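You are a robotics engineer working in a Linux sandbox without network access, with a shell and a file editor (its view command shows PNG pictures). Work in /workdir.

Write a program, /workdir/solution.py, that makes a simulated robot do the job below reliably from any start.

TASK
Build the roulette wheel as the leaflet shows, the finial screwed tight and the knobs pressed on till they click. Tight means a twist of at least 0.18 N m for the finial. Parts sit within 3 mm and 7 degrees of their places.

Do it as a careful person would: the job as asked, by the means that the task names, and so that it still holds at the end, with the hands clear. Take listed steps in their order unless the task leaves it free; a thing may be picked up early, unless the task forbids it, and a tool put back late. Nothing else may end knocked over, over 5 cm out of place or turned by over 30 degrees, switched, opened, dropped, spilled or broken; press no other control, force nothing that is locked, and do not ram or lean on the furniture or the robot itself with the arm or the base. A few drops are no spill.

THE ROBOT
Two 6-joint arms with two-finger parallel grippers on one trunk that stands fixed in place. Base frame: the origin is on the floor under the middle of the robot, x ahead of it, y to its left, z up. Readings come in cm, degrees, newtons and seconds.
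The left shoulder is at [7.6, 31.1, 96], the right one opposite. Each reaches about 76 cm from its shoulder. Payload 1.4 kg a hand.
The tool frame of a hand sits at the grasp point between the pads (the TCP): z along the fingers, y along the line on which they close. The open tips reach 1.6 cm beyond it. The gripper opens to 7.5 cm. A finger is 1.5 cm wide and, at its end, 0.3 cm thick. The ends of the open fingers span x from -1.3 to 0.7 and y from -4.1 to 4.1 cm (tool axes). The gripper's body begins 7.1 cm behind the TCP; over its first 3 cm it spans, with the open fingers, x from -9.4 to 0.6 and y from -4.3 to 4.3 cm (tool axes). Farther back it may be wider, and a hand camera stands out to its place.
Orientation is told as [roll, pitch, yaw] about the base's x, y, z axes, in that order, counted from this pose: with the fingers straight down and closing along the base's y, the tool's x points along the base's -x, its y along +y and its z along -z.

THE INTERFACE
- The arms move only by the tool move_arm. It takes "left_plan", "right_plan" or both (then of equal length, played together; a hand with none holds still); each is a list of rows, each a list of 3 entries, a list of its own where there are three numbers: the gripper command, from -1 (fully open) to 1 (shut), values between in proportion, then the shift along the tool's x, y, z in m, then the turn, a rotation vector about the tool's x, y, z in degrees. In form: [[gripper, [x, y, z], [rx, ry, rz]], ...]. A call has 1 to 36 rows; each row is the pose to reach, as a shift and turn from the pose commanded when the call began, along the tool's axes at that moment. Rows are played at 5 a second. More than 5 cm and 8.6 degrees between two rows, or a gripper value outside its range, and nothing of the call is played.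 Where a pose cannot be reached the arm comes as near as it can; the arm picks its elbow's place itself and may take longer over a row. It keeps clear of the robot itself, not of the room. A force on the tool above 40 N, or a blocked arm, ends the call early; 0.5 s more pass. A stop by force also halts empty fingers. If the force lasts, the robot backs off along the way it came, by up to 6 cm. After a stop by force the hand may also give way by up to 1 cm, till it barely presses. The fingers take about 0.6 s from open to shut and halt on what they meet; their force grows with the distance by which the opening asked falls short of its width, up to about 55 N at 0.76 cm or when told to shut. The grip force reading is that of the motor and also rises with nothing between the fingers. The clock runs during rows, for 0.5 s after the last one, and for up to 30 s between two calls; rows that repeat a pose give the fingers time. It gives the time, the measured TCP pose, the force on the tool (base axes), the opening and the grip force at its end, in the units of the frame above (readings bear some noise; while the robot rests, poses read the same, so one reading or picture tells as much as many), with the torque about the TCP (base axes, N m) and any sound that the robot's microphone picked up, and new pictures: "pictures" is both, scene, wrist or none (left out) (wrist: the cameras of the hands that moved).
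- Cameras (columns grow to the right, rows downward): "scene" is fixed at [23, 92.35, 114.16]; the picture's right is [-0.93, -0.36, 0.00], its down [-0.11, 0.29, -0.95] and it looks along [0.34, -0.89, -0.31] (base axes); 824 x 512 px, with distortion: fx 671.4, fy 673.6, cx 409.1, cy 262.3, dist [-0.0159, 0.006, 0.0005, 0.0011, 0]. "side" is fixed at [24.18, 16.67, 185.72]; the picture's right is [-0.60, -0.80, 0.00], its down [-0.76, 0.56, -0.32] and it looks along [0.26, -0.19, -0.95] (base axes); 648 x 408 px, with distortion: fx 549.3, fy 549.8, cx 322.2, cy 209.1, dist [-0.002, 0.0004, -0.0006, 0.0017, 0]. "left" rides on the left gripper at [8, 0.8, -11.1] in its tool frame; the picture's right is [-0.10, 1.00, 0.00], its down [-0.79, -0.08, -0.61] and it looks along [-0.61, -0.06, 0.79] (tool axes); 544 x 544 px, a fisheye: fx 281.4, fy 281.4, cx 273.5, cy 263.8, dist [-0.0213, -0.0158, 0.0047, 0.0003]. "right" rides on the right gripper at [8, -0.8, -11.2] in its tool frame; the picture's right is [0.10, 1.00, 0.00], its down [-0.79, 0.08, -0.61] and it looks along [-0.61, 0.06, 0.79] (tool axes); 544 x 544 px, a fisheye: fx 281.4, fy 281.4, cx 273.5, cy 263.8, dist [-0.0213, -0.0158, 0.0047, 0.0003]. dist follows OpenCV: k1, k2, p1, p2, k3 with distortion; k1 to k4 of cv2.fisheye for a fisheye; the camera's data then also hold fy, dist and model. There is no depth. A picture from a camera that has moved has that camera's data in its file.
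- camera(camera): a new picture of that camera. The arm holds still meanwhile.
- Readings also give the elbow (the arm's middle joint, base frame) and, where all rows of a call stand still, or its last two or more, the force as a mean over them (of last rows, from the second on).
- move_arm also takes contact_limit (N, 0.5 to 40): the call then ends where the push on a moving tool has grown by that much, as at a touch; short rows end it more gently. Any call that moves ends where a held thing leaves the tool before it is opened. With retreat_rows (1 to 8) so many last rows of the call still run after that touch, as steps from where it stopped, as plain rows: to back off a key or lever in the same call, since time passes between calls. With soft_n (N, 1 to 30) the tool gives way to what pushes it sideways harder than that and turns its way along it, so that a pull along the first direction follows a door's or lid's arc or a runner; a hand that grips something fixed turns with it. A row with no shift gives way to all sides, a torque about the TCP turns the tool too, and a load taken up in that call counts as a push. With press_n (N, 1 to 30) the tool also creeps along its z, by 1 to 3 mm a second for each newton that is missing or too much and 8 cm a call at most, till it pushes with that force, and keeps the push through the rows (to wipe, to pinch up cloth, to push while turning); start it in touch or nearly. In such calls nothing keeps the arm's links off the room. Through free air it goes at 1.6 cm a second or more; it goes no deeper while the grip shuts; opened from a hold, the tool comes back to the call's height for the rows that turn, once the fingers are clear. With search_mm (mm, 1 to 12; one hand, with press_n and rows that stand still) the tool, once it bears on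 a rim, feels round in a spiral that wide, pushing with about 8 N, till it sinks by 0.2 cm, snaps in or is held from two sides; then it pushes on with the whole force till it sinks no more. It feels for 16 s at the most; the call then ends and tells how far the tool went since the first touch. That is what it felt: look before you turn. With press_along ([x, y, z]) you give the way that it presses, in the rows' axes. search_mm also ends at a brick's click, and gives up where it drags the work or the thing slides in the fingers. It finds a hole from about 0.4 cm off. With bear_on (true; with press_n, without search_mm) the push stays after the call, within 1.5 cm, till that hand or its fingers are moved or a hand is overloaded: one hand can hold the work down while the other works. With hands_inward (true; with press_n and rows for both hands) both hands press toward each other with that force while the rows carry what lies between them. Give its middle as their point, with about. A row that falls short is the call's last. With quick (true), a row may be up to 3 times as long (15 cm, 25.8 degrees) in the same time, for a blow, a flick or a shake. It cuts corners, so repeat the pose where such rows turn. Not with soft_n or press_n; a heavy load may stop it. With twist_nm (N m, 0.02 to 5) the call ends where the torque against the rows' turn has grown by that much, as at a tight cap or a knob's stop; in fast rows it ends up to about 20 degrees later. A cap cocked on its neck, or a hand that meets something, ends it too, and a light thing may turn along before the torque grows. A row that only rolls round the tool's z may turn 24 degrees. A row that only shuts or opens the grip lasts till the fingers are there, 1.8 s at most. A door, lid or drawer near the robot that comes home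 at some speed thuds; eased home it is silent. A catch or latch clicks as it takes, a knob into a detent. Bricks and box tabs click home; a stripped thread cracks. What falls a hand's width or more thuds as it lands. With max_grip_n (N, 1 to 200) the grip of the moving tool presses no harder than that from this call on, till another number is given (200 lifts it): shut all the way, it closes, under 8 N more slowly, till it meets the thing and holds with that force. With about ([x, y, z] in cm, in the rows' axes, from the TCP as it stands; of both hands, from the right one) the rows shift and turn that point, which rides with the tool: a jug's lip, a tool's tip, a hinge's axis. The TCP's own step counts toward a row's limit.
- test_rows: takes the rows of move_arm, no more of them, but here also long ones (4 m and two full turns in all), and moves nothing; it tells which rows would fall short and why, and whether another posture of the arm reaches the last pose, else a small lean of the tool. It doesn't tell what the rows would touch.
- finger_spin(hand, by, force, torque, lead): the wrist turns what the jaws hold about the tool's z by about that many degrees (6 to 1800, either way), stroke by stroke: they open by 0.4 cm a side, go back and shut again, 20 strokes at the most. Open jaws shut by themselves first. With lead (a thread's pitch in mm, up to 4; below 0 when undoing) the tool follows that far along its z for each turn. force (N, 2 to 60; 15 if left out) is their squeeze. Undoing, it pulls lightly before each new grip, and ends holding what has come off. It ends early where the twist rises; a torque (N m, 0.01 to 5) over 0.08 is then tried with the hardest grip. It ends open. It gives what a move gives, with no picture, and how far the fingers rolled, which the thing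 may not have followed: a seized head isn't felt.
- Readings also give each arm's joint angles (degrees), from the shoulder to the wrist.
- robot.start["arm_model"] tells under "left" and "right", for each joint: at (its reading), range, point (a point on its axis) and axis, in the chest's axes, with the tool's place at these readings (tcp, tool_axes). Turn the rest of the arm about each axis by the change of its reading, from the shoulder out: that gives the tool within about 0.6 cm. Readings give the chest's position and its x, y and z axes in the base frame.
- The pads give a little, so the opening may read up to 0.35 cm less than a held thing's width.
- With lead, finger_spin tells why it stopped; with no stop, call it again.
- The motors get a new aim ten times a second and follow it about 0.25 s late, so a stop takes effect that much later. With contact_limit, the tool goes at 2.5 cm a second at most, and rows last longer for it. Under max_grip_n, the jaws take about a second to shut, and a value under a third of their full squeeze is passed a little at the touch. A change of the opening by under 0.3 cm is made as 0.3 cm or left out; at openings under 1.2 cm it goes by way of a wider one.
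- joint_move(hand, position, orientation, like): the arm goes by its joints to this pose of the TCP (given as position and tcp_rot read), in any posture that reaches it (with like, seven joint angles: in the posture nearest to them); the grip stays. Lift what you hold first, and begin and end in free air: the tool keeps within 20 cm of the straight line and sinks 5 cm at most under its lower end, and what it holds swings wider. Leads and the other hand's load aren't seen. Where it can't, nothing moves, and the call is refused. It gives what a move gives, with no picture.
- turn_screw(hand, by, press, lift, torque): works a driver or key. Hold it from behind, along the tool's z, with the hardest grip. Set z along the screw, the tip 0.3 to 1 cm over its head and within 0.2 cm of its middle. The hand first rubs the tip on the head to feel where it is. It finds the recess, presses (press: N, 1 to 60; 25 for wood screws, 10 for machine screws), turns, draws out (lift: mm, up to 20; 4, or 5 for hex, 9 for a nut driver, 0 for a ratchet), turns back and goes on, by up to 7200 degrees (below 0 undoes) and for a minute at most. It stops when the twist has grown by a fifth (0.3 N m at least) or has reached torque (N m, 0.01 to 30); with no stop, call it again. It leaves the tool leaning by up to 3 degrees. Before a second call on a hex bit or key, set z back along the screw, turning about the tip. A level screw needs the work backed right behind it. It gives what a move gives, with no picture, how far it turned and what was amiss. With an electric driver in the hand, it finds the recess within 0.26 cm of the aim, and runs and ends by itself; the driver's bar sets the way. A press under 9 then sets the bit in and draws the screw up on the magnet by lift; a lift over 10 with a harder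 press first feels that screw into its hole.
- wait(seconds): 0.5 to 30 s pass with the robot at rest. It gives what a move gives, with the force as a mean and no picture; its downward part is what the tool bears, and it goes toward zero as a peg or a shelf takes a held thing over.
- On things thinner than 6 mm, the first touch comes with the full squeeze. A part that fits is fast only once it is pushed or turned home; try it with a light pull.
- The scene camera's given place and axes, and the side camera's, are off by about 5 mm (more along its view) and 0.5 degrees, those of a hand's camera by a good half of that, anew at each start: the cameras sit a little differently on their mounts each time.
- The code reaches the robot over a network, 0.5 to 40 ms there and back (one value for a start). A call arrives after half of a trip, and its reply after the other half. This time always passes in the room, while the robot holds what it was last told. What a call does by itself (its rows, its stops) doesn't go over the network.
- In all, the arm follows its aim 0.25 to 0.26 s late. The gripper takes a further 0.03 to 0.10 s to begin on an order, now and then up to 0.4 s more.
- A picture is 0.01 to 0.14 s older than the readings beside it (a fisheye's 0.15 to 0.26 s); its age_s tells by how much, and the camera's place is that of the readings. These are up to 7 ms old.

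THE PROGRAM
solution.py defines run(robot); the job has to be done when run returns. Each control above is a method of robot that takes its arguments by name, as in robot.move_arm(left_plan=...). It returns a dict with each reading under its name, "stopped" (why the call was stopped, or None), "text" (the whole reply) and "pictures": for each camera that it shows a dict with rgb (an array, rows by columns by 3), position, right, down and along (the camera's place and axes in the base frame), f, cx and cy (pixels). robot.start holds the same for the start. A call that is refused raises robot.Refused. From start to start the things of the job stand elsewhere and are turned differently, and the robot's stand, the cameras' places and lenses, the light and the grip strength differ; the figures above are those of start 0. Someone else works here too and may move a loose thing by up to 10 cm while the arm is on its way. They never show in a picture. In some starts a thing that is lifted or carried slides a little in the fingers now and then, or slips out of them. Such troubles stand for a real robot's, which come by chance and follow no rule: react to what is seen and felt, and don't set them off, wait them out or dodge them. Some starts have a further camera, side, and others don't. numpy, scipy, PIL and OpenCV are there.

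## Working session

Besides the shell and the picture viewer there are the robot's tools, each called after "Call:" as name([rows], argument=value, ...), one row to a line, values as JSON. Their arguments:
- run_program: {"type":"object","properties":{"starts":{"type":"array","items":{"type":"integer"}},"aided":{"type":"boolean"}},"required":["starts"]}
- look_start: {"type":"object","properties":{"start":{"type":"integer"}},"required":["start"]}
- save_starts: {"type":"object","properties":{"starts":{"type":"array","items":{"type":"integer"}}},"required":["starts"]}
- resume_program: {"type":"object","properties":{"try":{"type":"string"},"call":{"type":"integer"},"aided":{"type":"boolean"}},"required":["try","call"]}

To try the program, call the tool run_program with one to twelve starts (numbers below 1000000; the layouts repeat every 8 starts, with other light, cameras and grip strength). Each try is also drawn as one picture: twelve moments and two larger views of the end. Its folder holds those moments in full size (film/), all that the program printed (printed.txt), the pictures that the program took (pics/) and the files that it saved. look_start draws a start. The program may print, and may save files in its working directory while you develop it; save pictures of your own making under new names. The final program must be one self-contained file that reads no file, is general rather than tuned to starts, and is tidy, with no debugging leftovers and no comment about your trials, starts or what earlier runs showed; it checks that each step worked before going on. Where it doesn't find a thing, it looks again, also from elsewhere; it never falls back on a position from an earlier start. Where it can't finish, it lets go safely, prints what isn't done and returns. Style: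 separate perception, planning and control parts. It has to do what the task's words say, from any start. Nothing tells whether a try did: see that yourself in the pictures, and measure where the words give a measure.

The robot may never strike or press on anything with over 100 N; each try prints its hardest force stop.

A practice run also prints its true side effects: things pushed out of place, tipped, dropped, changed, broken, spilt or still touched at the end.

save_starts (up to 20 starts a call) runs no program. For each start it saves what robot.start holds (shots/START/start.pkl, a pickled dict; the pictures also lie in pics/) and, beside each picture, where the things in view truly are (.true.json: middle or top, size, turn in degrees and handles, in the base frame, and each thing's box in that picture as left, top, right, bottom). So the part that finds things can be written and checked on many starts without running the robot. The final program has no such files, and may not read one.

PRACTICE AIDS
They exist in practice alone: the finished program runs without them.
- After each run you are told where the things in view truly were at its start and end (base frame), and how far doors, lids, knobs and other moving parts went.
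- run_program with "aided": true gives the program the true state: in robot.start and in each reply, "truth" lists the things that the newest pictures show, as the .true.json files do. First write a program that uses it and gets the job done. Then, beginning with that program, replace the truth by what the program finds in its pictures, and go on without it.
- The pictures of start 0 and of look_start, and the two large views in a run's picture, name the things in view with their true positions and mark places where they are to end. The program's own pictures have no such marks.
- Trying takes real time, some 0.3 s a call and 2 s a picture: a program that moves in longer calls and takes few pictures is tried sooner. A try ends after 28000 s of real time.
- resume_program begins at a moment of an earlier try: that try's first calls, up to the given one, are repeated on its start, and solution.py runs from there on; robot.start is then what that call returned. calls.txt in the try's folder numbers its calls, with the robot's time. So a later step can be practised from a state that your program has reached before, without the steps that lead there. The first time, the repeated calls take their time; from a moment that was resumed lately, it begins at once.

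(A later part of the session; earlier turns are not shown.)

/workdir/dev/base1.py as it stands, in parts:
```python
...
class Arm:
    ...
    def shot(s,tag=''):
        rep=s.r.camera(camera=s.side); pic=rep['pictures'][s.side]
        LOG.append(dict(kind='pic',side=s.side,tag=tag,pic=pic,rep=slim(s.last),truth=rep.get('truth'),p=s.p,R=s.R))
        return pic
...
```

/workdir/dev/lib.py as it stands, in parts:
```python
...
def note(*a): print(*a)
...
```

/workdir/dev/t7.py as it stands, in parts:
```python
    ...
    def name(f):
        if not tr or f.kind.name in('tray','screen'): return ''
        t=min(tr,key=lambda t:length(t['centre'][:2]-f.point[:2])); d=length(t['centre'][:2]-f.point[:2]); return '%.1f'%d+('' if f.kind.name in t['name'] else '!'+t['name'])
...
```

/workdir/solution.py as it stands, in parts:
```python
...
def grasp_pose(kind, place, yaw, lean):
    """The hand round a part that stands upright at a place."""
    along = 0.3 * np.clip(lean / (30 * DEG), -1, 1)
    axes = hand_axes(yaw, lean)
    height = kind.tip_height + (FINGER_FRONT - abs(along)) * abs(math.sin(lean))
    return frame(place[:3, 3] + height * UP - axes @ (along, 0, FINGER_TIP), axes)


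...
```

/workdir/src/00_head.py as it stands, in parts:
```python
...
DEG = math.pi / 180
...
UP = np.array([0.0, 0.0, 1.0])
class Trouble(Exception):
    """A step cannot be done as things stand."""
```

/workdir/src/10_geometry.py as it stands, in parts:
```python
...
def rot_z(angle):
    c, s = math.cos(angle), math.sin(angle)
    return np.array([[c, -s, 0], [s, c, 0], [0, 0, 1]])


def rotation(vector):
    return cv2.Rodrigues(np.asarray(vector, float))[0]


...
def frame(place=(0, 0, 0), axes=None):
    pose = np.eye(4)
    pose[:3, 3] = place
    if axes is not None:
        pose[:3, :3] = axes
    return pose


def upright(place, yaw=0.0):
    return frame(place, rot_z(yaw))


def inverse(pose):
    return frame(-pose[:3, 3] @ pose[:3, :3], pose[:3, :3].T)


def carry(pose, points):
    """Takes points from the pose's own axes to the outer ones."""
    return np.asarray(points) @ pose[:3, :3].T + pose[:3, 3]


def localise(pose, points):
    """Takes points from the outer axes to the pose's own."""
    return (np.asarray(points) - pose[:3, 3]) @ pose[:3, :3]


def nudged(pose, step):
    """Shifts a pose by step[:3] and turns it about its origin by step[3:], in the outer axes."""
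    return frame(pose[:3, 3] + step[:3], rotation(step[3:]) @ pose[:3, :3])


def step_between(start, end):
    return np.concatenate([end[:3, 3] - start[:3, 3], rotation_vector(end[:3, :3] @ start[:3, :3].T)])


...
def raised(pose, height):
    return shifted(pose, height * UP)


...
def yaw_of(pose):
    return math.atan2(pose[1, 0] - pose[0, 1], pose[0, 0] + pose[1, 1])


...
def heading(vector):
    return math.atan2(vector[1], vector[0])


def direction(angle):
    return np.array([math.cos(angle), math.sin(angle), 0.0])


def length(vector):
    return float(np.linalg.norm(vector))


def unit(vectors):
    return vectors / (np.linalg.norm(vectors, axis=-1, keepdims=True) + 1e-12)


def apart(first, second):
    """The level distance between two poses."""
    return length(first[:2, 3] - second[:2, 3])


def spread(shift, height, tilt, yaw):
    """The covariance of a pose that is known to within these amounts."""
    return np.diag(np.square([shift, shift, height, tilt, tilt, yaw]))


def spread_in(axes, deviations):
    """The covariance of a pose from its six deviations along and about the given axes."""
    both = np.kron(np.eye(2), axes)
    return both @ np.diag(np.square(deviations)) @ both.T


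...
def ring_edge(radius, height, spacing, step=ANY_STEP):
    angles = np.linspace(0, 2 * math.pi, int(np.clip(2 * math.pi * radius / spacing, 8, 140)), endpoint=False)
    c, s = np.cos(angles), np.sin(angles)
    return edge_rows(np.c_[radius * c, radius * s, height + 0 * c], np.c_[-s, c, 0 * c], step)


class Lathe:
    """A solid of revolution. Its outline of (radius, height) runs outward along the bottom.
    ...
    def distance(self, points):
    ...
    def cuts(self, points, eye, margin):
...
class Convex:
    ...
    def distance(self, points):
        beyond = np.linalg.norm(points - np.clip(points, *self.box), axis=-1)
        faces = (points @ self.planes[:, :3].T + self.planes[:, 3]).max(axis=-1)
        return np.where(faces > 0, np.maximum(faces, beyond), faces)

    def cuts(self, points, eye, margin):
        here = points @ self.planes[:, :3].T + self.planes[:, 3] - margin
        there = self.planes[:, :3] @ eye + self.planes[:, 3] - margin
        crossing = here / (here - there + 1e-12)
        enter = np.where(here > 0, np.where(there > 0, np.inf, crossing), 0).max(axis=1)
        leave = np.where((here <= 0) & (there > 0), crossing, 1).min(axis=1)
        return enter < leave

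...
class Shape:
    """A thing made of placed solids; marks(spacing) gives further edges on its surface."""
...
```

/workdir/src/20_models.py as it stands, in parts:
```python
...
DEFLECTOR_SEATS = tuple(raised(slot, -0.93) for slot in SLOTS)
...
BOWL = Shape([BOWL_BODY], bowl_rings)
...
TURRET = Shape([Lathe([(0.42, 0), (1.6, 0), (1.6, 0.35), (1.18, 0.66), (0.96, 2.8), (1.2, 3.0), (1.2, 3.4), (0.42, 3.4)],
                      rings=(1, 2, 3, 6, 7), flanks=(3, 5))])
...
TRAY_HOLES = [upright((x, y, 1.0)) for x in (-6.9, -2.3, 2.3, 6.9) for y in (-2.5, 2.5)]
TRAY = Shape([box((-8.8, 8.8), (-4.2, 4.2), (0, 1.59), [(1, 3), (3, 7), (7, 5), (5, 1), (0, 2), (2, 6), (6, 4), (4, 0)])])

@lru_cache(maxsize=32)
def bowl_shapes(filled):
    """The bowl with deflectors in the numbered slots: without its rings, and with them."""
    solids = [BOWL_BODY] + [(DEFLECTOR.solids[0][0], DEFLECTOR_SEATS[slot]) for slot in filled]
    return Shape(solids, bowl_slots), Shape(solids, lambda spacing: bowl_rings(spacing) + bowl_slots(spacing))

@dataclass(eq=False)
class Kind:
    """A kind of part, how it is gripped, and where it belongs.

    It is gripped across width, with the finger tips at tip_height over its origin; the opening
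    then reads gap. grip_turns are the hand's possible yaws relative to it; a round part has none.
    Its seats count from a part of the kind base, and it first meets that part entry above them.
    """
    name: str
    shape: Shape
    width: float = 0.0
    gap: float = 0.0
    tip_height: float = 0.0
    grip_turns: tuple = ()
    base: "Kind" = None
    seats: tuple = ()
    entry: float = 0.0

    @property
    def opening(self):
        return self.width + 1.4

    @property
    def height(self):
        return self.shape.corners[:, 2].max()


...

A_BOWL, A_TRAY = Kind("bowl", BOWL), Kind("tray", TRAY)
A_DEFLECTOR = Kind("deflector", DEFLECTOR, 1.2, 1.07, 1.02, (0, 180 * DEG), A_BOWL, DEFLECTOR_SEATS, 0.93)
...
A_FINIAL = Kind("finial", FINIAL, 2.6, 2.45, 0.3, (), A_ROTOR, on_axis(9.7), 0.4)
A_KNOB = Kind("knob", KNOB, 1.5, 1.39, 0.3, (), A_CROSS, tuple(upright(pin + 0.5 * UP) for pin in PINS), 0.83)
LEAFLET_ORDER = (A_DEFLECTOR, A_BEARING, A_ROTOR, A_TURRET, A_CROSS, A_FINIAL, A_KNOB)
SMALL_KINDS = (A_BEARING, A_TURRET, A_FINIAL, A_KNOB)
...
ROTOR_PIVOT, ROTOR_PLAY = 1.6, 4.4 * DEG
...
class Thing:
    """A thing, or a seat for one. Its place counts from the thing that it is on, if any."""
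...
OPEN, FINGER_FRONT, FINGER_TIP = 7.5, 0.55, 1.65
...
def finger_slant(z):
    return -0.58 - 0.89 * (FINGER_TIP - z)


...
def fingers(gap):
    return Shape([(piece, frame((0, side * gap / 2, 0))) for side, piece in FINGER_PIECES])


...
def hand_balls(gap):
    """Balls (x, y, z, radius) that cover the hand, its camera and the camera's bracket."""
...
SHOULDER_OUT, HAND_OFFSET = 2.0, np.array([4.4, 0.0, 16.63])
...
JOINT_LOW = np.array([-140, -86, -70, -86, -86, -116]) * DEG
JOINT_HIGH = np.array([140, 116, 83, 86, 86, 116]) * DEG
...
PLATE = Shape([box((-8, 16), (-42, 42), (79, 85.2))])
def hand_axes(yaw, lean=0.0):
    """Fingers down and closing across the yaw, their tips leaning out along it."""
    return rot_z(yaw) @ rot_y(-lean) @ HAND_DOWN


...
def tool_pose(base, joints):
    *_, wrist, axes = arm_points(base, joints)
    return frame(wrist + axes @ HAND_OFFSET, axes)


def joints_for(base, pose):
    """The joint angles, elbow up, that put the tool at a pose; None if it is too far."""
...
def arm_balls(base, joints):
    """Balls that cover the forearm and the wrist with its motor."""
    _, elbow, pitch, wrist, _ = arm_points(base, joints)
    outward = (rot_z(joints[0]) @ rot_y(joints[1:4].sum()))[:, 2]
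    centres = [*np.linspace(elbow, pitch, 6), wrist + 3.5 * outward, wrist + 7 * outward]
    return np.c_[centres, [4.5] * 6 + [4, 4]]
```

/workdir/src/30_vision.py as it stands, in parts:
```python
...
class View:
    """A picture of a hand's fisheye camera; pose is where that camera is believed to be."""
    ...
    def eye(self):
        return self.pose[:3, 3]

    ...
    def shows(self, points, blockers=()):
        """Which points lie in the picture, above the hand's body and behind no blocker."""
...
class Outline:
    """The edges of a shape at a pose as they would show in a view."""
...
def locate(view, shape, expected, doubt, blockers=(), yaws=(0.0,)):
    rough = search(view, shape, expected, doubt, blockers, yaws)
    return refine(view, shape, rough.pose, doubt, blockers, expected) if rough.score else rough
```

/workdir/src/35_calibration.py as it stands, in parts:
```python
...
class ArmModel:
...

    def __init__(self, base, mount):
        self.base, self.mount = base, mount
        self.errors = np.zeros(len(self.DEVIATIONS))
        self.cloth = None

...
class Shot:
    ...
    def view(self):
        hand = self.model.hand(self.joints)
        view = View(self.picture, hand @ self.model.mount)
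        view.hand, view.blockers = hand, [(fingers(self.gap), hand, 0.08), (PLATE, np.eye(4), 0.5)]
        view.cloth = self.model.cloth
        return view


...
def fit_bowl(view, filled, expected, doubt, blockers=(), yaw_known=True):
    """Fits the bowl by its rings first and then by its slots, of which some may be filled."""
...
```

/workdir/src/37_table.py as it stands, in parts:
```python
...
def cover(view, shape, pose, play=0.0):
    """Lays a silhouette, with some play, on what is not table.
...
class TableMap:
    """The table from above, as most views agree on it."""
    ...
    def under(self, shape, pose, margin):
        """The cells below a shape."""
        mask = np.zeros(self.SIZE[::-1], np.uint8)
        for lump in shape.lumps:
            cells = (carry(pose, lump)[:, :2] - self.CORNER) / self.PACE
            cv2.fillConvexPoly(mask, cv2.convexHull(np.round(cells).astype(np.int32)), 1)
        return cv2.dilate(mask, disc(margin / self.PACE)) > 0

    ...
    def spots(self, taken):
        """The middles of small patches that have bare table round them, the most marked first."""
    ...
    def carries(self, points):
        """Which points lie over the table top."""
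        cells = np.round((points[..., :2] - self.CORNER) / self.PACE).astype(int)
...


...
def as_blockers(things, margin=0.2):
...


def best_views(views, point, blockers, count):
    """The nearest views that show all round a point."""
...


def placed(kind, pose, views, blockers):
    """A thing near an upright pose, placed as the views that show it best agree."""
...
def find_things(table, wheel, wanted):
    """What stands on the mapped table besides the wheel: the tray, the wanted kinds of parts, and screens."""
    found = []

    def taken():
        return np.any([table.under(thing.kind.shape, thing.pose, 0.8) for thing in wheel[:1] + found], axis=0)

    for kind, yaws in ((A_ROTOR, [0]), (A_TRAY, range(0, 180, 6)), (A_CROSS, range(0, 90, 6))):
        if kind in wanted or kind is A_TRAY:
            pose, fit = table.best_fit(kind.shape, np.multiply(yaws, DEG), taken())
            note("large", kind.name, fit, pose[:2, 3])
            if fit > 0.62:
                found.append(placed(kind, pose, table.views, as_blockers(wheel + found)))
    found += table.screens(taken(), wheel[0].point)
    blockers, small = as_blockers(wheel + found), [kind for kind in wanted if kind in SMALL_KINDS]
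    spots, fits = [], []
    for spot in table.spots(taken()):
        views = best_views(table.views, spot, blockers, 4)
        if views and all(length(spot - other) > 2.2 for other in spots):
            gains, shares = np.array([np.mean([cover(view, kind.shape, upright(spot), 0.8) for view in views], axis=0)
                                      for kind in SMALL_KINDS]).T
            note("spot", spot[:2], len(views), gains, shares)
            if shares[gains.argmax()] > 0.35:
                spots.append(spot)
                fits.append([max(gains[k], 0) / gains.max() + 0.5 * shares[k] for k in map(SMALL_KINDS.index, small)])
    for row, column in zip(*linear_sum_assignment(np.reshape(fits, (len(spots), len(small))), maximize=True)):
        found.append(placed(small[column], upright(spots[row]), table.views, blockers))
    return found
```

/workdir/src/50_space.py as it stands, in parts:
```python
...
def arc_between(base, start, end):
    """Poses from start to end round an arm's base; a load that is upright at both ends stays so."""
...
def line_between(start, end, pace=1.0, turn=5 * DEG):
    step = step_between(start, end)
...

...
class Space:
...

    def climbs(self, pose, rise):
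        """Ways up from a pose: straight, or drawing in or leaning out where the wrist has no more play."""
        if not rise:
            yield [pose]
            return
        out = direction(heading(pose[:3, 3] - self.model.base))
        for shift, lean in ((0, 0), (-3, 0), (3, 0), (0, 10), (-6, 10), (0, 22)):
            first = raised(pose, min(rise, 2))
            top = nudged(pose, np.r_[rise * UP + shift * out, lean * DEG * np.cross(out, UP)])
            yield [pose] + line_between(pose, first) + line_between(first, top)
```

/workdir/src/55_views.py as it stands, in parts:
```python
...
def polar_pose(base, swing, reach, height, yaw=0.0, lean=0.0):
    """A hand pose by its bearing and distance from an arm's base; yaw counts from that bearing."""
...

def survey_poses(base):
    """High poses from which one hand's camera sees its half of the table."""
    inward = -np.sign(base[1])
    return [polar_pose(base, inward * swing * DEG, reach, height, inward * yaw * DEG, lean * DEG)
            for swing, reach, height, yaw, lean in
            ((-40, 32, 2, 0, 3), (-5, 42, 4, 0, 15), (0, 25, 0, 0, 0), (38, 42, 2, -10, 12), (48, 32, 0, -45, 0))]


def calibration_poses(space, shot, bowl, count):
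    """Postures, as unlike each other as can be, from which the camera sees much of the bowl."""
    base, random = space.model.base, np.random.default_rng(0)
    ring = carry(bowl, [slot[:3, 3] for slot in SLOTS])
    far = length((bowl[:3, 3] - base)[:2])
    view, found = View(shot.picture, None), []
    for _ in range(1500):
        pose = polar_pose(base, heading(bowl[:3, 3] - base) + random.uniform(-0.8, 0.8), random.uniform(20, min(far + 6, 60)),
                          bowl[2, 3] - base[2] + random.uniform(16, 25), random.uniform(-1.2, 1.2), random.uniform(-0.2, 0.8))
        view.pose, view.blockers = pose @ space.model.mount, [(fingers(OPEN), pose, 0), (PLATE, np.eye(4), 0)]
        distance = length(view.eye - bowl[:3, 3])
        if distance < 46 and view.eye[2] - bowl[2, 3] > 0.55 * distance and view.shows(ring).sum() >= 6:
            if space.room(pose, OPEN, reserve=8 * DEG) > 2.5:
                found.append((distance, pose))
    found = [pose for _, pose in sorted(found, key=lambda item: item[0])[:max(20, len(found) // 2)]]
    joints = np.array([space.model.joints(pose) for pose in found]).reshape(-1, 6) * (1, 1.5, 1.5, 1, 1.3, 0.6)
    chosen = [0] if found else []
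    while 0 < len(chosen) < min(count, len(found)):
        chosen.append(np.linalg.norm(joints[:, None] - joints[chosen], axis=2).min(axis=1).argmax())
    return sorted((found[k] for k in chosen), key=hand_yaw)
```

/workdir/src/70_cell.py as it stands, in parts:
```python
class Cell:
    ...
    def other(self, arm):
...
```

```bash
cd /workdir; python - <<'E'
p='src/37_table.py'; s=open(p).read()
a=s.index("    spots, fits = [], []")
s=s[:a]+'''    spots, fits = [], []
    for spot in table.spots(taken()):
        views = best_views(table.views, spot, blockers, 4)
        if views and all(length(spot - other) > 2.2 for other in spots):
            gains, shares = np.array([np.mean([cover(view, shape, upright(spot), 0.8) for view in views], axis=0)
                                      for shape in [kind.shape for kind in SMALL_KINDS] + [OVERSIZE]]).T
            note("spot", spot[:2], len(views), gains, shares)
            if shares[gains.argmax()] > 0.35 and shares[-1] < 0.45:
                spots.append(spot)
                fits.append([max(gains[k], 0) / gains.max() + 0.5 * shares[k] for k in map(SMALL_KINDS.index, small)])
    named = dict(zip(*linear_sum_assignment(np.reshape(fits, (len(spots), len(small))), maximize=True)))
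    return found + [placed(small[named[k]], upright(spot), table.views, blockers) if k in named
                    else Thing(A_STRANGER, upright(spot)) for k, spot in enumerate(spots)]
'''
open(p,'w').write(s)
p='src/20_models.py'; s=open(p).read()
s=s.replace('''

@lru_cache(maxsize=32)
def bowl_shapes''','''OVERSIZE = Shape([Lathe([(0, 0), (2.6, 0), (2.6, 3.4), (0, 3.4)])])


@lru_cache(maxsize=32)
def bowl_shapes''')
s=s.replace('A_BOWL, A_TRAY = Kind("bowl", BOWL), Kind("tray", TRAY)','A_BOWL, A_TRAY, A_STRANGER = Kind("bowl", BOWL), Kind("tray", TRAY), Kind("stranger", TURRET)')
open(p,'w').write(s)
E
cat > src/39_world.py <<'E'
# ---- what is known, and keeping track of it ------------------------------------------

class Missing(Trouble):
    """A thing is not where it was believed to be."""

    def __init__(self, thing):
        super().__init__(f"the {thing.kind.name} is not where it was")
        self.thing = thing


class World:
    """The table and the things on it. The wheel is the bowl with all that has been fitted to it."""

    def __init__(self):
        self.height, self.table = -np.inf, None
        self.bowl, self.things = None, []
        self.finial_tight = False

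    @property
    def wheel(self):
        return [thing for thing in self.things if thing.root is self.bowl]

    def fitted(self, kind):
        return [thing for thing in self.wheel if thing.kind is kind]

    def loose(self, kind):
        return [thing for thing in self.things if thing.kind is kind and thing.root is not self.bowl]

    def still_to_fit(self):
        return [kind for kind in LEAFLET_ORDER for _ in range(len(kind.seats) - len(self.fitted(kind)))]

    def is_filled(self, kind, seat):
        return any(apart(seat, thing.place) < 1 for thing in self.fitted(kind))

    def open_seats(self, kind):
        return [Thing(kind, seat, self.fitted(kind.base)[0]) for seat in kind.seats if not self.is_filled(kind, seat)]

    @property
    def filled_slots(self):
        return tuple(k for k, seat in enumerate(DEFLECTOR_SEATS) if self.is_filled(A_DEFLECTOR, seat))

    def blockers(self, thing):
        """The shapes that may hide a thing."""
        near = [other for other in self.things if other is not thing and other.kind.shape.solids[0][0]
                and length(other.point - thing.point) < other.kind.shape.extent + thing.kind.shape.extent + 8]
        if thing is self.bowl:
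            near = [other for other in near if other.kind is not A_DEFLECTOR]
        return [(other.kind.shape, other.pose, -0.05 if other is thing.on else 0.03) for other in near]

    def take_stock(self, shots):
        """Maps the table anew and lists what stands on it beside the wheel."""
        wheel, wanted = self.wheel, self.still_to_fit()
        self.table = TableMap([shot.view() for shot in shots], self.height, as_blockers(wheel, 0.5))
        found = find_things(self.table, wheel, wanted)
        trays = [thing for thing in found if thing.kind is A_TRAY and A_DEFLECTOR in wanted]
        self.things = wheel + found + [Thing(A_DEFLECTOR, hole, tray) for tray in trays for hole in TRAY_HOLES]
        note("stock", [(thing.kind.name[:3], *thing.point[:2].round(1).tolist()) for thing in found])


class Tracker:
    """The pose of a thing, made surer by every view in which it is found."""

    DRIFT = spread(0.03, 0.03, 0.1 * DEG, 0.1 * DEG)

    def __init__(self, world, thing, doubt, pose=None):
        self.world, self.thing, self.doubt = world, thing, doubt
        self.pose = thing.pose if pose is None else pose
        self.sightings = 0

    def match(self, view, blockers, yaws):
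        if self.thing is self.world.bowl:
            return fit_bowl(view, self.world.filled_slots, self.pose, self.doubt, blockers)
        return locate(view, self.thing.kind.shape, self.pose, self.doubt, blockers, yaws)

    def update(self, view, yaws=(0.0,)):
        """Gives False if the thing should show in the view and does not."""
        blockers, self.doubt = self.world.blockers(self.thing), self.doubt + self.DRIFT
        if Outline(view, self.thing.kind.shape, self.pose, blockers).share < 0.15:
            note("hidden", self.thing.kind.name)
            return True
        match = self.match(view, blockers, yaws)
        note("see", self.thing.kind.name, match.score, match.share, step_between(self.pose, match.pose) / np.repeat([1, DEG], 3))
        if match.score < 0.7:
            return False
        self.pose, self.doubt = match.pose, np.linalg.inv(np.linalg.inv(self.doubt) + match.information)
        self.sightings += 1
        return True


@dataclass
class Grip:
    """A part in a hand. taken is where in the hand it was gripped, pose where it was last seen."""
    kind: Kind
    lean: float
    taken: np.ndarray
    pose: np.ndarray

    def update(self, view):
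        """Looks for the part between the fingers; gives False if it is not to be seen there."""
        expected, axes = view.hand @ self.taken, view.hand[:3, :3]
        doubt = spread_in(axes, [0.1, 0.1, 0.1, 1 * DEG, 2 * DEG, 1 * DEG])
        match = locate(view, self.kind.shape, expected, doubt)
        slid = match.score < 0.8 or length(match.pose[:3, 3] - expected[:3, 3]) > 0.15
        note("held", match.score, match.share, step_between(self.taken, inverse(view.hand) @ match.pose) / np.repeat([1, DEG], 3))
        if slid:
            doubt = spread_in(axes, [0.25, 0.05, 0.25, 1 * DEG, 6 * DEG, 1 * DEG]) + spread(0, 0.4, 0, 0)
            match = max([match] + [locate(view, self.kind.shape, nudged(expected, np.r_[0, 0, 0, turn * DEG * axes[:, 1]]), doubt)
                                   for turn in (0, -10, 10)], key=lambda match: match.score)
            note("slid", match.score, match.share, step_between(self.taken, inverse(view.hand) @ match.pose) / np.repeat([1, DEG], 3))
        if match.score < 0.65:
            return False
        self.pose = inverse(view.hand) @ match.pose
        self.taken = self.pose if slid else self.taken
        return True
E
sed -i 's/ and other.kind.shape.solids\[0\]\[0\]$//' src/39_world.py
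python - <<'E'
p='/workdir/src/50_space.py'; s=open(p).read()
a=s.index('@dataclass\nclass Space')
s=s[:a]+'''def body_balls(model, joints, gap):
    hand = hand_balls(round(gap, 1))
    return np.vstack([np.c_[carry(model.hand(joints), hand[:, :3]), hand[:, 3]], arm_balls(model.base, joints)])


def ball_gap(first, second):
    return (np.linalg.norm(first[:, None, :3] - second[:, :3], axis=2) - first[:, 3:] - second[:, 3]).min()


class Space:
    """What one arm has to keep clear of: the table, the things, the robot's plate and the other arm.

    It may come close to the things that go with the one that it works on, and touch those in without.
    """

    def __init__(self, world, arm, working_on=None, without=(), floor=0.0, margin=0.5):
        self.arm, self.model, self.table = arm, arm.model, world.height + floor
        self.obstacles = [(thing.kind.shape, thing.pose, 0.0 if working_on and thing.root is working_on.root else margin)
                          for thing in world.things if thing not in without]
        balls = body_balls(arm.other.model, arm.other.joints, arm.other.gap)
        self.other_arm = balls[balls[:, 3] > 0.3] + (0, 0, 0, 1)

    def joints(self, pose, reserve=0.0):
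        """The joint angles for a pose, if they keep a reserve from their limits."""
        joints = self.model.joints(pose)
        if joints is None or (joints < JOINT_LOW + reserve * np.array([1, 1, 3, 1, 1, 1])).any():
            return None
        return joints if (joints <= JOINT_HIGH - reserve).all() else None

    def room(self, pose, gap, grip=None, reserve=0.0):
        """The least clearance with the hand at a pose."""
        joints = self.joints(pose, reserve)
        if joints is None:
            return -np.inf
        balls = body_balls(self.model, joints, gap)
        load = carry(pose @ grip.pose, grip.kind.shape.corners) if grip else np.zeros((0, 3))
        centres, radii = np.vstack([balls[:, :3], load]), np.r_[balls[:, 3], np.zeros(len(load))]
        least = min(3.0, (centres[:, 2] - radii).min() - self.table, self.plate_room(pose, joints, centres, radii))
        for shape, place, margin in self.obstacles:
            if length(place[:3, 3] - pose[:3, 3]) < shape.extent + 22:
                local = localise(place, centres)
                near = np.linalg.norm(local, axis=1) - radii < shape.extent + least + margin
                if near.any():
                    least = min(least, (shape.distance(local[near]) - radii[near]).min() - margin)
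        return min(least, ball_gap(balls[balls[:, 3] > 1], self.other_arm))

    def plate_room(self, pose, joints, centres, radii):
        """The robot holds off from its own shoulder plate, going by its readings and by open fingers."""
        if pose[0, 3] > 34:
            return np.inf
        hand = hand_balls(OPEN)
        as_read = PLATE.distance(carry(tool_pose(self.model.base, joints), hand[:, :3])) - hand[:, 3]
        return min((PLATE.distance(centres) - radii).min(), as_read.min()) - 0.5

    def highest(self, pose, rise):
        """A pose raised by as much of a rise as the joints allow."""
        while rise > 0.5 and self.joints(raised(pose, rise), 1.5 * DEG) is None:
            rise -= 0.25
        return raised(pose, rise)

    def route(self, start, end, gap, grip=None):
        """A way that rises, swings over and comes down, high enough to pass over small things."""
        rooms = [self.room(pose, gap, grip) for pose in (start, end)]
        if rooms[1] == -np.inf:
            raise Trouble("a place is out of reach")

        def free(path, wanted):
            """Near an end that is itself tight, a way may be about as tight."""
            return all(self.room(pose, gap, grip) >= min(wanted, *(
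                max(room, -3) - 0.25 + 0.25 * apart(pose, tight) for tight, room in zip((start, end), rooms)))
                for pose in path[::-1])

        def high(pose):
            return (pose @ grip.pose)[2, 3] > self.table + 4.4 if grip else pose[2, 3] > self.table + 8.5

        for wanted, any_height in ((1.5, apart(start, end) < 4), (1.5, True), (0.8, True), (0.3, True)):
            ups, downs = ([next((path for path in self.climbs(pose, rise)
                                 if (any_height or high(path[-1])) and free(path, wanted)), None)
                           for rise in (0, 2, 4, 7, 11, 16)] for pose in (start, end))
            pairs = [(up, down) for up in ups for down in downs if up and down]
            for up, down in sorted(pairs, key=lambda pair: pair[0][-1][2, 3] + pair[1][-1][2, 3]):
                over = arc_between(self.model.base, up[-1], down[-1])
                if free(over[::5], wanted) and free(over, wanted):
                    return up[1:] + over + down[-2::-1]
        raise Trouble("there is no free way for the arm")

'''+s[s.index('    def climbs'):]
open(p,'w').write(s)
E
cat > src/52_grasps.py <<'E'
# ---- how to hold a part, and by which arm ----------------------------------------------

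LEANS = np.array([10, 5, 15, 0, 20, 25, -5, 30, -10, 35, -15, 40, -20, 45, -25, 50, -30, 55]) * DEG
FAIR_COST, KNOB_PUSH = 6.0, 20.0


def grasp_pose(kind, place, yaw, lean):
    """The hand round a part that stands upright at a place."""
    along = 0.3 * np.clip(lean / (30 * DEG), -1, 1)
    axes = hand_axes(yaw, lean)
    height = kind.tip_height + (FINGER_FRONT - abs(along)) * abs(math.sin(lean))
    return frame(place[:3, 3] + height * UP - axes @ (along, 0, FINGER_TIP), axes)


def lean_cost(lean):
    return (abs(lean - 10 * DEG) / (20 * DEG)) ** 1.5


@dataclass
class Grasp:
    """How an arm holds a part at one place."""
    arm: "Arm"
    thing: Thing
    yaw: float
    lean: float
    cost: float = 0.0


class Reach:
    """The best grasp of one arm for each lean, at a part that is to be taken or a place that is to get one."""

    def __init__(self, world, arm, thing, margin=0.5):
        self.thing, self.kind, self.known = thing, thing.kind, {}
        self.space = Space(world, arm, thing, without=[thing], margin=margin)
        self.seat = thing not in world.things and thing.root is world.bowl
        keyed = thing in world.things or thing.kind is A_DEFLECTOR
        self.yaws = [yaw_of(thing.pose) + turn for turn in self.kind.grip_turns if keyed]
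        self.yaws = self.yaws or heading(thing.point - arm.model.base) + np.arange(-120, 121, 15) * DEG

    def __getitem__(self, lean):
        if lean not in self.known:
            grasps = [Grasp(self.space.arm, self.thing, yaw, lean, self.posture_cost(yaw, lean)) for yaw in self.yaws]
            grasps = sorted((grasp for grasp in grasps if grasp.cost < np.inf), key=lambda grasp: grasp.cost)
            self.known[lean] = next(filter(self.is_clear, grasps), Grasp(self.space.arm, self.thing, 0, lean, np.inf))
        return self.known[lean]

    def best(self, count=1):
        grasps = []
        for lean in LEANS:
            if len(grasps) < count or lean_cost(lean) < grasps[count - 1].cost:
                grasps = sorted(grasps + [self[lean]], key=lambda grasp: grasp.cost)
        return [grasp for grasp in grasps[:count] if grasp.cost < np.inf]

    def posture_cost(self, yaw, lean):
        model, point = self.space.model, self.thing.point
        pose = grasp_pose(self.kind, self.thing.pose, yaw, lean)
        joints = self.space.joints(pose, 3 * DEG)
        if joints is None:
            return np.inf
        play = np.minimum(joints - JOINT_LOW, JOINT_HIGH - joints) / np.array([10, 10, 35, 8, 15, 15]) / DEG
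        hidden = PLATE.cuts(point[None] + self.kind.tip_height * UP, carry(raised(pose, 3), model.mount[:3, 3]), 1.2)[0]
        cost = lean_cost(lean) + 0.3 * joints[5] ** 2 + 2 * np.square(np.maximum(0, 1 - play)).sum() + 3 * hidden
        if self.seat and self.kind is A_KNOB:
            strength = model.strength(pose, point)
            cost += max(0, 28 - strength) / 4 if strength > KNOB_PUSH else np.inf
        return cost

    def is_clear(self, grasp):
        pose = grasp_pose(self.kind, self.thing.pose, grasp.yaw, grasp.lean)
        rise = self.kind.entry + 1 if self.seat else 2
        return (self.space.room(pose, self.kind.opening) >= 0
                and self.space.room(raised(pose, rise), self.kind.opening, reserve=2 * DEG) >= 0)


@dataclass
class Carry:
    take: Grasp = None
    put: Grasp = None
    cost: float = np.inf


def cheapest(carries):
    return min(carries, key=lambda item: item.cost, default=Carry())


def direct_carry(source, target):
    best = Carry()
    for lean in LEANS:
        if 2 * lean_cost(lean) < best.cost and source[lean].cost < best.cost:
            best = cheapest([best, Carry(source[lean], target[lean], source[lean].cost + target[lean].cost)])
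    return best


def bare_places(world, kind, arms, near, count):
    """Places on the bare table where a part can stand for a while, well within the reach of some arms."""
    table, wanted = world.table, kind.shape.corners[:, :2].max() + 1.5
    free = cv2.distanceTransform((table.top & (table.bare | table.under(BOWL, world.bowl.pose, 2))).astype(np.uint8),
                                 cv2.DIST_L2, 3) * table.PACE
    points = table.points[::8, ::8][free[::8, ::8] > wanted]
    room = np.min([thing.kind.shape.distance(localise(thing.pose, points + 0.5 * UP)) for thing in world.things], axis=0)
    room = np.minimum(room, points[:, 0] - 20) - wanted
    points, room = points[room > 0.5], room[room > 0.5]
    costs = sum(np.square(np.linalg.norm(points - arm.model.base, axis=1) - 47) for arm in arms) / 40
    costs += np.linalg.norm(points - near, axis=1) / 20 + np.maximum(0, 5 - room)
    chosen = []
    for point in points[np.argsort(costs)]:
        if len(chosen) < count and all(length(point - other) > 5 for other in chosen):
            chosen.append(point)
    return [Thing(kind, upright(point)) for point in chosen]


def staged_carry(world, source, target):
    """The first leg of a carry by way of the table, where the part is gripped anew or changes hands."""
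    takes, puts, best = source.best(4), target.best(3), Carry()
    arms = source.space.arm, target.space.arm
    for place in bare_places(world, source.kind, arms, target.thing.point, 5) if takes and puts else ():
        there, again = (Reach(world, arm, place) for arm in arms)
        first = cheapest(Carry(take, there[take.lean], take.cost + 0.3 * there[take.lean].cost) for take in takes)
        onward = min(put.cost + again[put.lean].cost for put in puts)
        best = cheapest([best, Carry(first.take, first.put, first.cost + onward + 2.5)])
    return best


def plan_carry(world, arms, kind, margin):
    """How to bring a loose part of a kind to a seat, or at least nearer to one."""
    sources = [Reach(world, arm, part, margin) for arm in arms for part in world.loose(kind)]
    targets = [Reach(world, arm, seat, margin) for arm in arms for seat in world.open_seats(kind)]
    sources, targets = ([reach for reach in group if reach.best()] for group in (sources, targets))
    each = [cheapest(direct_carry(source, target) for source in sources if source.space.arm is target.space.arm)
            for target in targets]
    fair = [item for item in each if item.cost < FAIR_COST]
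    if kind is A_DEFLECTOR:
        return max(fair, key=lambda item: item.put.cost) if fair else cheapest(each)
    if fair or not sources or not targets:
        return cheapest(each)
    source, target = (min(group, key=lambda reach: reach.best()[0].cost) for group in (sources, targets))
    return cheapest(each + [staged_carry(world, source, target)])


def plan_put(world, arm, seats):
    """Where an arm can put the part that it holds: the best of some seats, or None."""
    grasps = [Reach(world, arm, seat, 0.2)[arm.grip.lean] for seat in seats]
    return min((grasp for grasp in grasps if grasp.cost < np.inf), key=lambda grasp: grasp.cost, default=None)
E
cat > src/53_wheel.py <<'E'
# ---- moving the bowl -------------------------------------------------------------------

RIM_OPENING, WORKING_REACH, HELPING_REACH = 4.5, 52.5, 69.0


def rim_pose(bowl, bearing, way):
    """The hand astride the bowl's rim at a bearing, facing one way or the other along it."""
    axes = rotation(19 * DEG * np.cross(UP, direction(bearing))) @ hand_axes(bearing + way * 90 * DEG)
    return frame(bowl[:3, 3] + 14.1 * direction(bearing) + 4.4 * UP - axes @ (0, 0, FINGER_TIP), axes)


@dataclass
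class Shift:
    """An arm takes the rim at a bearing and brings the bowl to a goal."""
    arm: "Arm"
    bearing: float
    way: int
    goal: np.ndarray


def slots_awkwardness(arm, seats):
    """For a pose of the bowl: how many of some slots would be too far for an arm, and by how much."""
    def awkwardness(bowl):
        total = 0.0
        for seat in seats:
            pose = bowl @ seat.place
            out = min(length((pose[:3, 3] - hand_axes(yaw_of(pose) + turn, 22 * DEG) @ HAND_OFFSET - arm.model.base)[:2])
                      for turn in A_DEFLECTOR.grip_turns)
            total += np.clip(out - 47, 0, 1) + 0.1 * max(out - 47, 0)
        return total
    return awkwardness


def middle_awkwardness(worker):
    """For a pose of the bowl: how much too far its middle would be for a working arm and for its helper."""
    def awkwardness(bowl):
        near, far = (length((bowl[:3, 3] - arm.model.base)[:2]) for arm in (worker, worker.other))
        return max(0, near - WORKING_REACH + 3) + 0.7 * max(0, far - HELPING_REACH + 6)
    return awkwardness


def middle_is_handy(world, arms):
    near, far = sorted(length((world.bowl.point - arm.model.base)[:2]) for arm in arms)
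    return near < WORKING_REACH and far < HELPING_REACH


def bowl_places(world):
    """Where the bowl can be slid to in a straight line, staying on the table and clear of all else."""
    steps = np.array([(x, y, 0) for x in np.arange(-12, 12.1, 1) for y in np.arange(-12, 12.1, 1) if x * x + y * y < 150])
    ways = world.bowl.point + steps[:, None] * np.array([0, 0.35, 0.7, 1])[:, None]
    others = [thing for thing in world.things if thing.root is not world.bowl]
    rooms = [thing.kind.shape.distance(localise(thing.pose, ways + 0.5 * UP)) - 15.2 - (3 if thing.kind.width else 2)
             for thing in others] + [ways[..., 0] - 32.5]
    clear = np.all([room >= np.minimum(0, room[:, :1] - 0.1) for room in rooms], axis=(0, 2))
    ring = ring_edge(14.0, 0, 4)[:, :3]
    return ways[clear & (world.table.carries(ways[:, -1:] + ring).all(axis=1) | ~steps.any(axis=1)), -1]


def plan_shift(world, arms, awkwardness, turns):
    """One stroke on the rim that makes the bowl's pose as little awkward as can be; None if none helps."""
    start = world.bowl.pose
    goals = [(awkwardness(goal) + 0.02 * apart(goal, start) + 0.1 * abs(turn), goal)
             for place in bowl_places(world) for turn in turns for goal in [upright(place, yaw_of(start) + turn)]]
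    goals = sorted((item for item in goals if item[0] < awkwardness(start) - 0.3), key=lambda item: item[0])
    holds = []
    for arm in arms:
        before, during = (Space(world, arm, world.bowl, without) for without in ([world.bowl], world.wheel))
        for bearing, way in itertools.product(np.arange(0, 360, 7.5) * DEG, (-1, 1)):
            pose = rim_pose(start, bearing, way)
            if min(before.room(raised(pose, rise), RIM_OPENING, reserve=4 * DEG) for rise in (0, 3)) > 0.15:
                holds.append((during, bearing, way, inverse(start) @ pose))
    for _, goal in goals[:600]:
        found = []
        for space, bearing, way, hold in holds:
            if joints_for(space.model.base, goal @ hold) is not None:
                path = [pose @ hold for pose in line_between(start, goal, 4, 20 * DEG)][::-1] + [raised(goal @ hold, 3)]
                if all(space.room(pose, RIM_OPENING, reserve=4 * DEG) > 0.8 for pose in path):
                    joints = np.array([space.joints(pose) for pose in (path[0], start @ hold)])
                    found.append((np.minimum(joints - JOINT_LOW, JOINT_HIGH - joints).min(), Shift(space.arm, bearing, way, goal)))
        if found:
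            return max(found, key=lambda item: item[0])[1]
    return None


# ---- turning the finial ----------------------------------------------------------------

@dataclass
class Stroke:
    """A clockwise turn of a hand round the finial, from the yaw first down to last."""
    arm: "Arm"
    lean: float
    first: float
    last: float

    @property
    def span(self):
        return self.first - self.last


def free_yaws(world, arm, finial, lean):
    """The longest run of yaws, from high to low, at which an arm can hold the finial."""
    space, runs = Space(world, arm, finial, without=[finial]), [[]]
    for yaw in heading(finial.point - arm.model.base) + np.arange(100, -101, -10) * DEG:
        pose = grasp_pose(A_FINIAL, finial.pose, yaw, lean)
        if space.room(pose, A_FINIAL.opening, reserve=4 * DEG) > 0.1 and space.joints(raised(pose, 2.5), 2 * DEG) is not None:
            runs[-1].append(yaw)
        else:
            runs.append([])
    return max(runs, key=len)


def plan_stroke(world, arms, finial, wanted):
    """The stroke that comes nearest to a wanted span, with the hand as upright as may be."""
    found = []
    for arm, lean in itertools.product(arms, LEANS[:8]):
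        yaws = free_yaws(world, arm, finial, lean)
        if len(yaws) > 2:
            span, middle = min(wanted, yaws[0] - yaws[-1]), (yaws[0] + yaws[-1]) / 2
            far = length((finial.point - arm.model.base)[:2])
            found.append((span / wanted - 0.25 * lean_cost(lean) - 0.01 * far,
                          Stroke(arm, lean, middle + span / 2, middle - span / 2)))
    if not found:
        raise Trouble("no arm can turn the finial")
    return max(found, key=lambda item: item[0])[1]


def rotor_tipped(rotor, toward, angle=ROTOR_PLAY):
    """How the rotor and all on it move when it is pressed down at a point off its middle."""
    out = direction(heading(toward - rotor.point))
    pivot = rotor.point + ROTOR_PIVOT * out
    return frame(pivot, rotation(angle * np.cross(UP, out))) @ frame(-pivot)


@dataclass
class Brake:
    """The helper's shut finger tips on a point of the rotor's rim, and the stroke that clears them."""
    pose: np.ndarray
    point: np.ndarray
    strength: float
    stroke: Stroke


def plan_brakes(world, stroke, finial):
    """Ways for the other hand to hold the rotor still while the finial is tightened, the best first."""
    worker, helper, rotor, span = stroke.arm, stroke.arm.other, finial.on, 5
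    space = Space(world, helper, rotor)
    yaws = free_yaws(world, worker, finial, stroke.lean)
    span = min(span, len(yaws) - 1)
    sweep = [body_balls(worker.model, worker.model.joints(grasp_pose(A_FINIAL, finial.pose, yaw, stroke.lean)), OPEN)
             for yaw in yaws]
    tips = np.array([(x, y, FINGER_TIP) for x in (finger_slant(FINGER_TIP), FINGER_FRONT) for y in (-0.33, 0.33)])
    found = []
    for swing, roll, lean in itertools.product((0, -25, 25, -50, 50), (-90, -45, 0, 45, 90), range(5, 46, 5)):
        point = rotor.point + 8 * direction(heading(helper.model.base - rotor.point) + swing * DEG) + 1.35 * UP
        axes = hand_axes(heading(point - helper.model.base), lean * DEG) @ rot_z(roll * DEG)
        pose = frame(point - axes @ tips[np.argsort(tips @ axes[2])[:2]].mean(axis=0), axes)
        if min(space.room(raised(pose, rise), 0, reserve=3.5 * DEG) for rise in (0.7, 3)) > 0.4:
            balls = body_balls(helper.model, helper.model.joints(pose), OPEN)
            gaps = [ball_gap(balls, other) for other in sweep]
            gap, first = max((min(min(gaps[k:k + span + 1]), 4) - 0.01 * abs(2 * k + span + 1 - len(yaws)), k)
                             for k in range(len(yaws) - span))
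            if gap > 0.8:
                strength = helper.model.strength(pose, point)
                found.append((min(strength, 14) + 0.8 * gap - 0.02 * lean,
                              Brake(pose, point, strength, Stroke(worker, stroke.lean, yaws[first], yaws[first + span]))))
                note("brake", swing, roll, lean, gap, strength, found[-1][0]) if found[-1][0] >= max(f[0] for f in found) else 0
    return [brake for _, brake in sorted(found, key=lambda item: -item[0])]
E
python - <<'E'
p='/workdir/src/55_views.py'; s=open(p).read()
s=s.replace('''def survey_poses(base):
    """High poses from which one hand's camera sees its half of the table."""
    inward = -np.sign(base[1])
    return [polar_pose(base, inward * swing * DEG, reach, height, inward * yaw * DEG, lean * DEG)
''','''def parking_pose(base, lean):
    return polar_pose(base, np.sign(base[1]) * 40 * DEG, 27 + max(0, 30 * lean), 3, 0, lean)


def survey_poses(base, attempt):
    """High poses from which one hand's camera sees its half of the table; other ones at each attempt."""
    inward, aside = -np.sign(base[1]), (0, 12, -12)[attempt % 3]
    return [polar_pose(base, inward * (swing + aside) * DEG, reach, height, inward * (yaw - 2 * aside) * DEG, lean * DEG)
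''')
s=s.replace("def calibration_poses(space, shot, bowl, count):","def calibration_poses(space, bowl, count):").replace("view, found = View(shot.picture, None), []","view, found = View(space.model.lens, None), []")
s+='''

def close_poses(space, thing, count):
    """Poses from which the camera sees a thing from nearby, from unlike directions."""
    random, view, found = np.random.default_rng(0), View(space.model.lens, None), []
    corners = carry(thing.pose, thing.kind.shape.corners)
    for _ in range(1500):
        yaw = heading(thing.point - space.model.base) + random.uniform(-1.9, 1.9)
        place = thing.point + random.uniform((-7, -7, 3), (7, 7, 8)) + thing.kind.height * UP
        pose = frame(place, hand_axes(yaw, random.uniform(-0.4, 0.9)))
        view.pose, view.blockers = pose @ space.model.mount, [(fingers(OPEN), pose, 0.5), (PLATE, np.eye(4), 1.2)]
        if len(found) < 60 and space.joints(pose, 4 * DEG) is not None and view.shows(corners).mean() > 0.95:
            if space.room(pose, OPEN) > 1.2:
                found.append((view.eye - thing.point, pose))
    found = sorted(found, key=lambda item: length(item[0]))[:30]
    sights, chosen = unit(np.array([sight for sight, _ in found]).reshape(-1, 3)), [0] if found else []
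    while 0 < len(chosen) < min(count, len(found)):
        chosen.append(np.linalg.norm(sights[:, None] - sights[chosen], axis=2).min(axis=1).argmax())
    return [found[k][1] for k in chosen]
'''
open(p,'w').write(s)
p='/workdir/src/35_calibration.py'; s=open(p).read()
s=s.replace('''    def __init__(self, base, mount):
        self.base, self.mount = base, mount''','''    def __init__(self, base, mount, lens):
        self.base, self.mount, self.lens = base, mount, lens''')
s=s.replace('''    gap: float

    def view(self):''','''    gap: float
    load: tuple = None

    def view(self, past_load=True):
        """The picture at the camera's true pose; what the hand holds may count as hiding what is behind it."""''')
s=s.replace('''        view.cloth = self.model.cloth
''','''        if self.load and past_load:
            view.blockers.append((self.load[0], hand @ self.load[1], 0.08))
        view.cloth = self.model.cloth
''')
open(p,'w').write(s)
E
```

```text
(no output)
```

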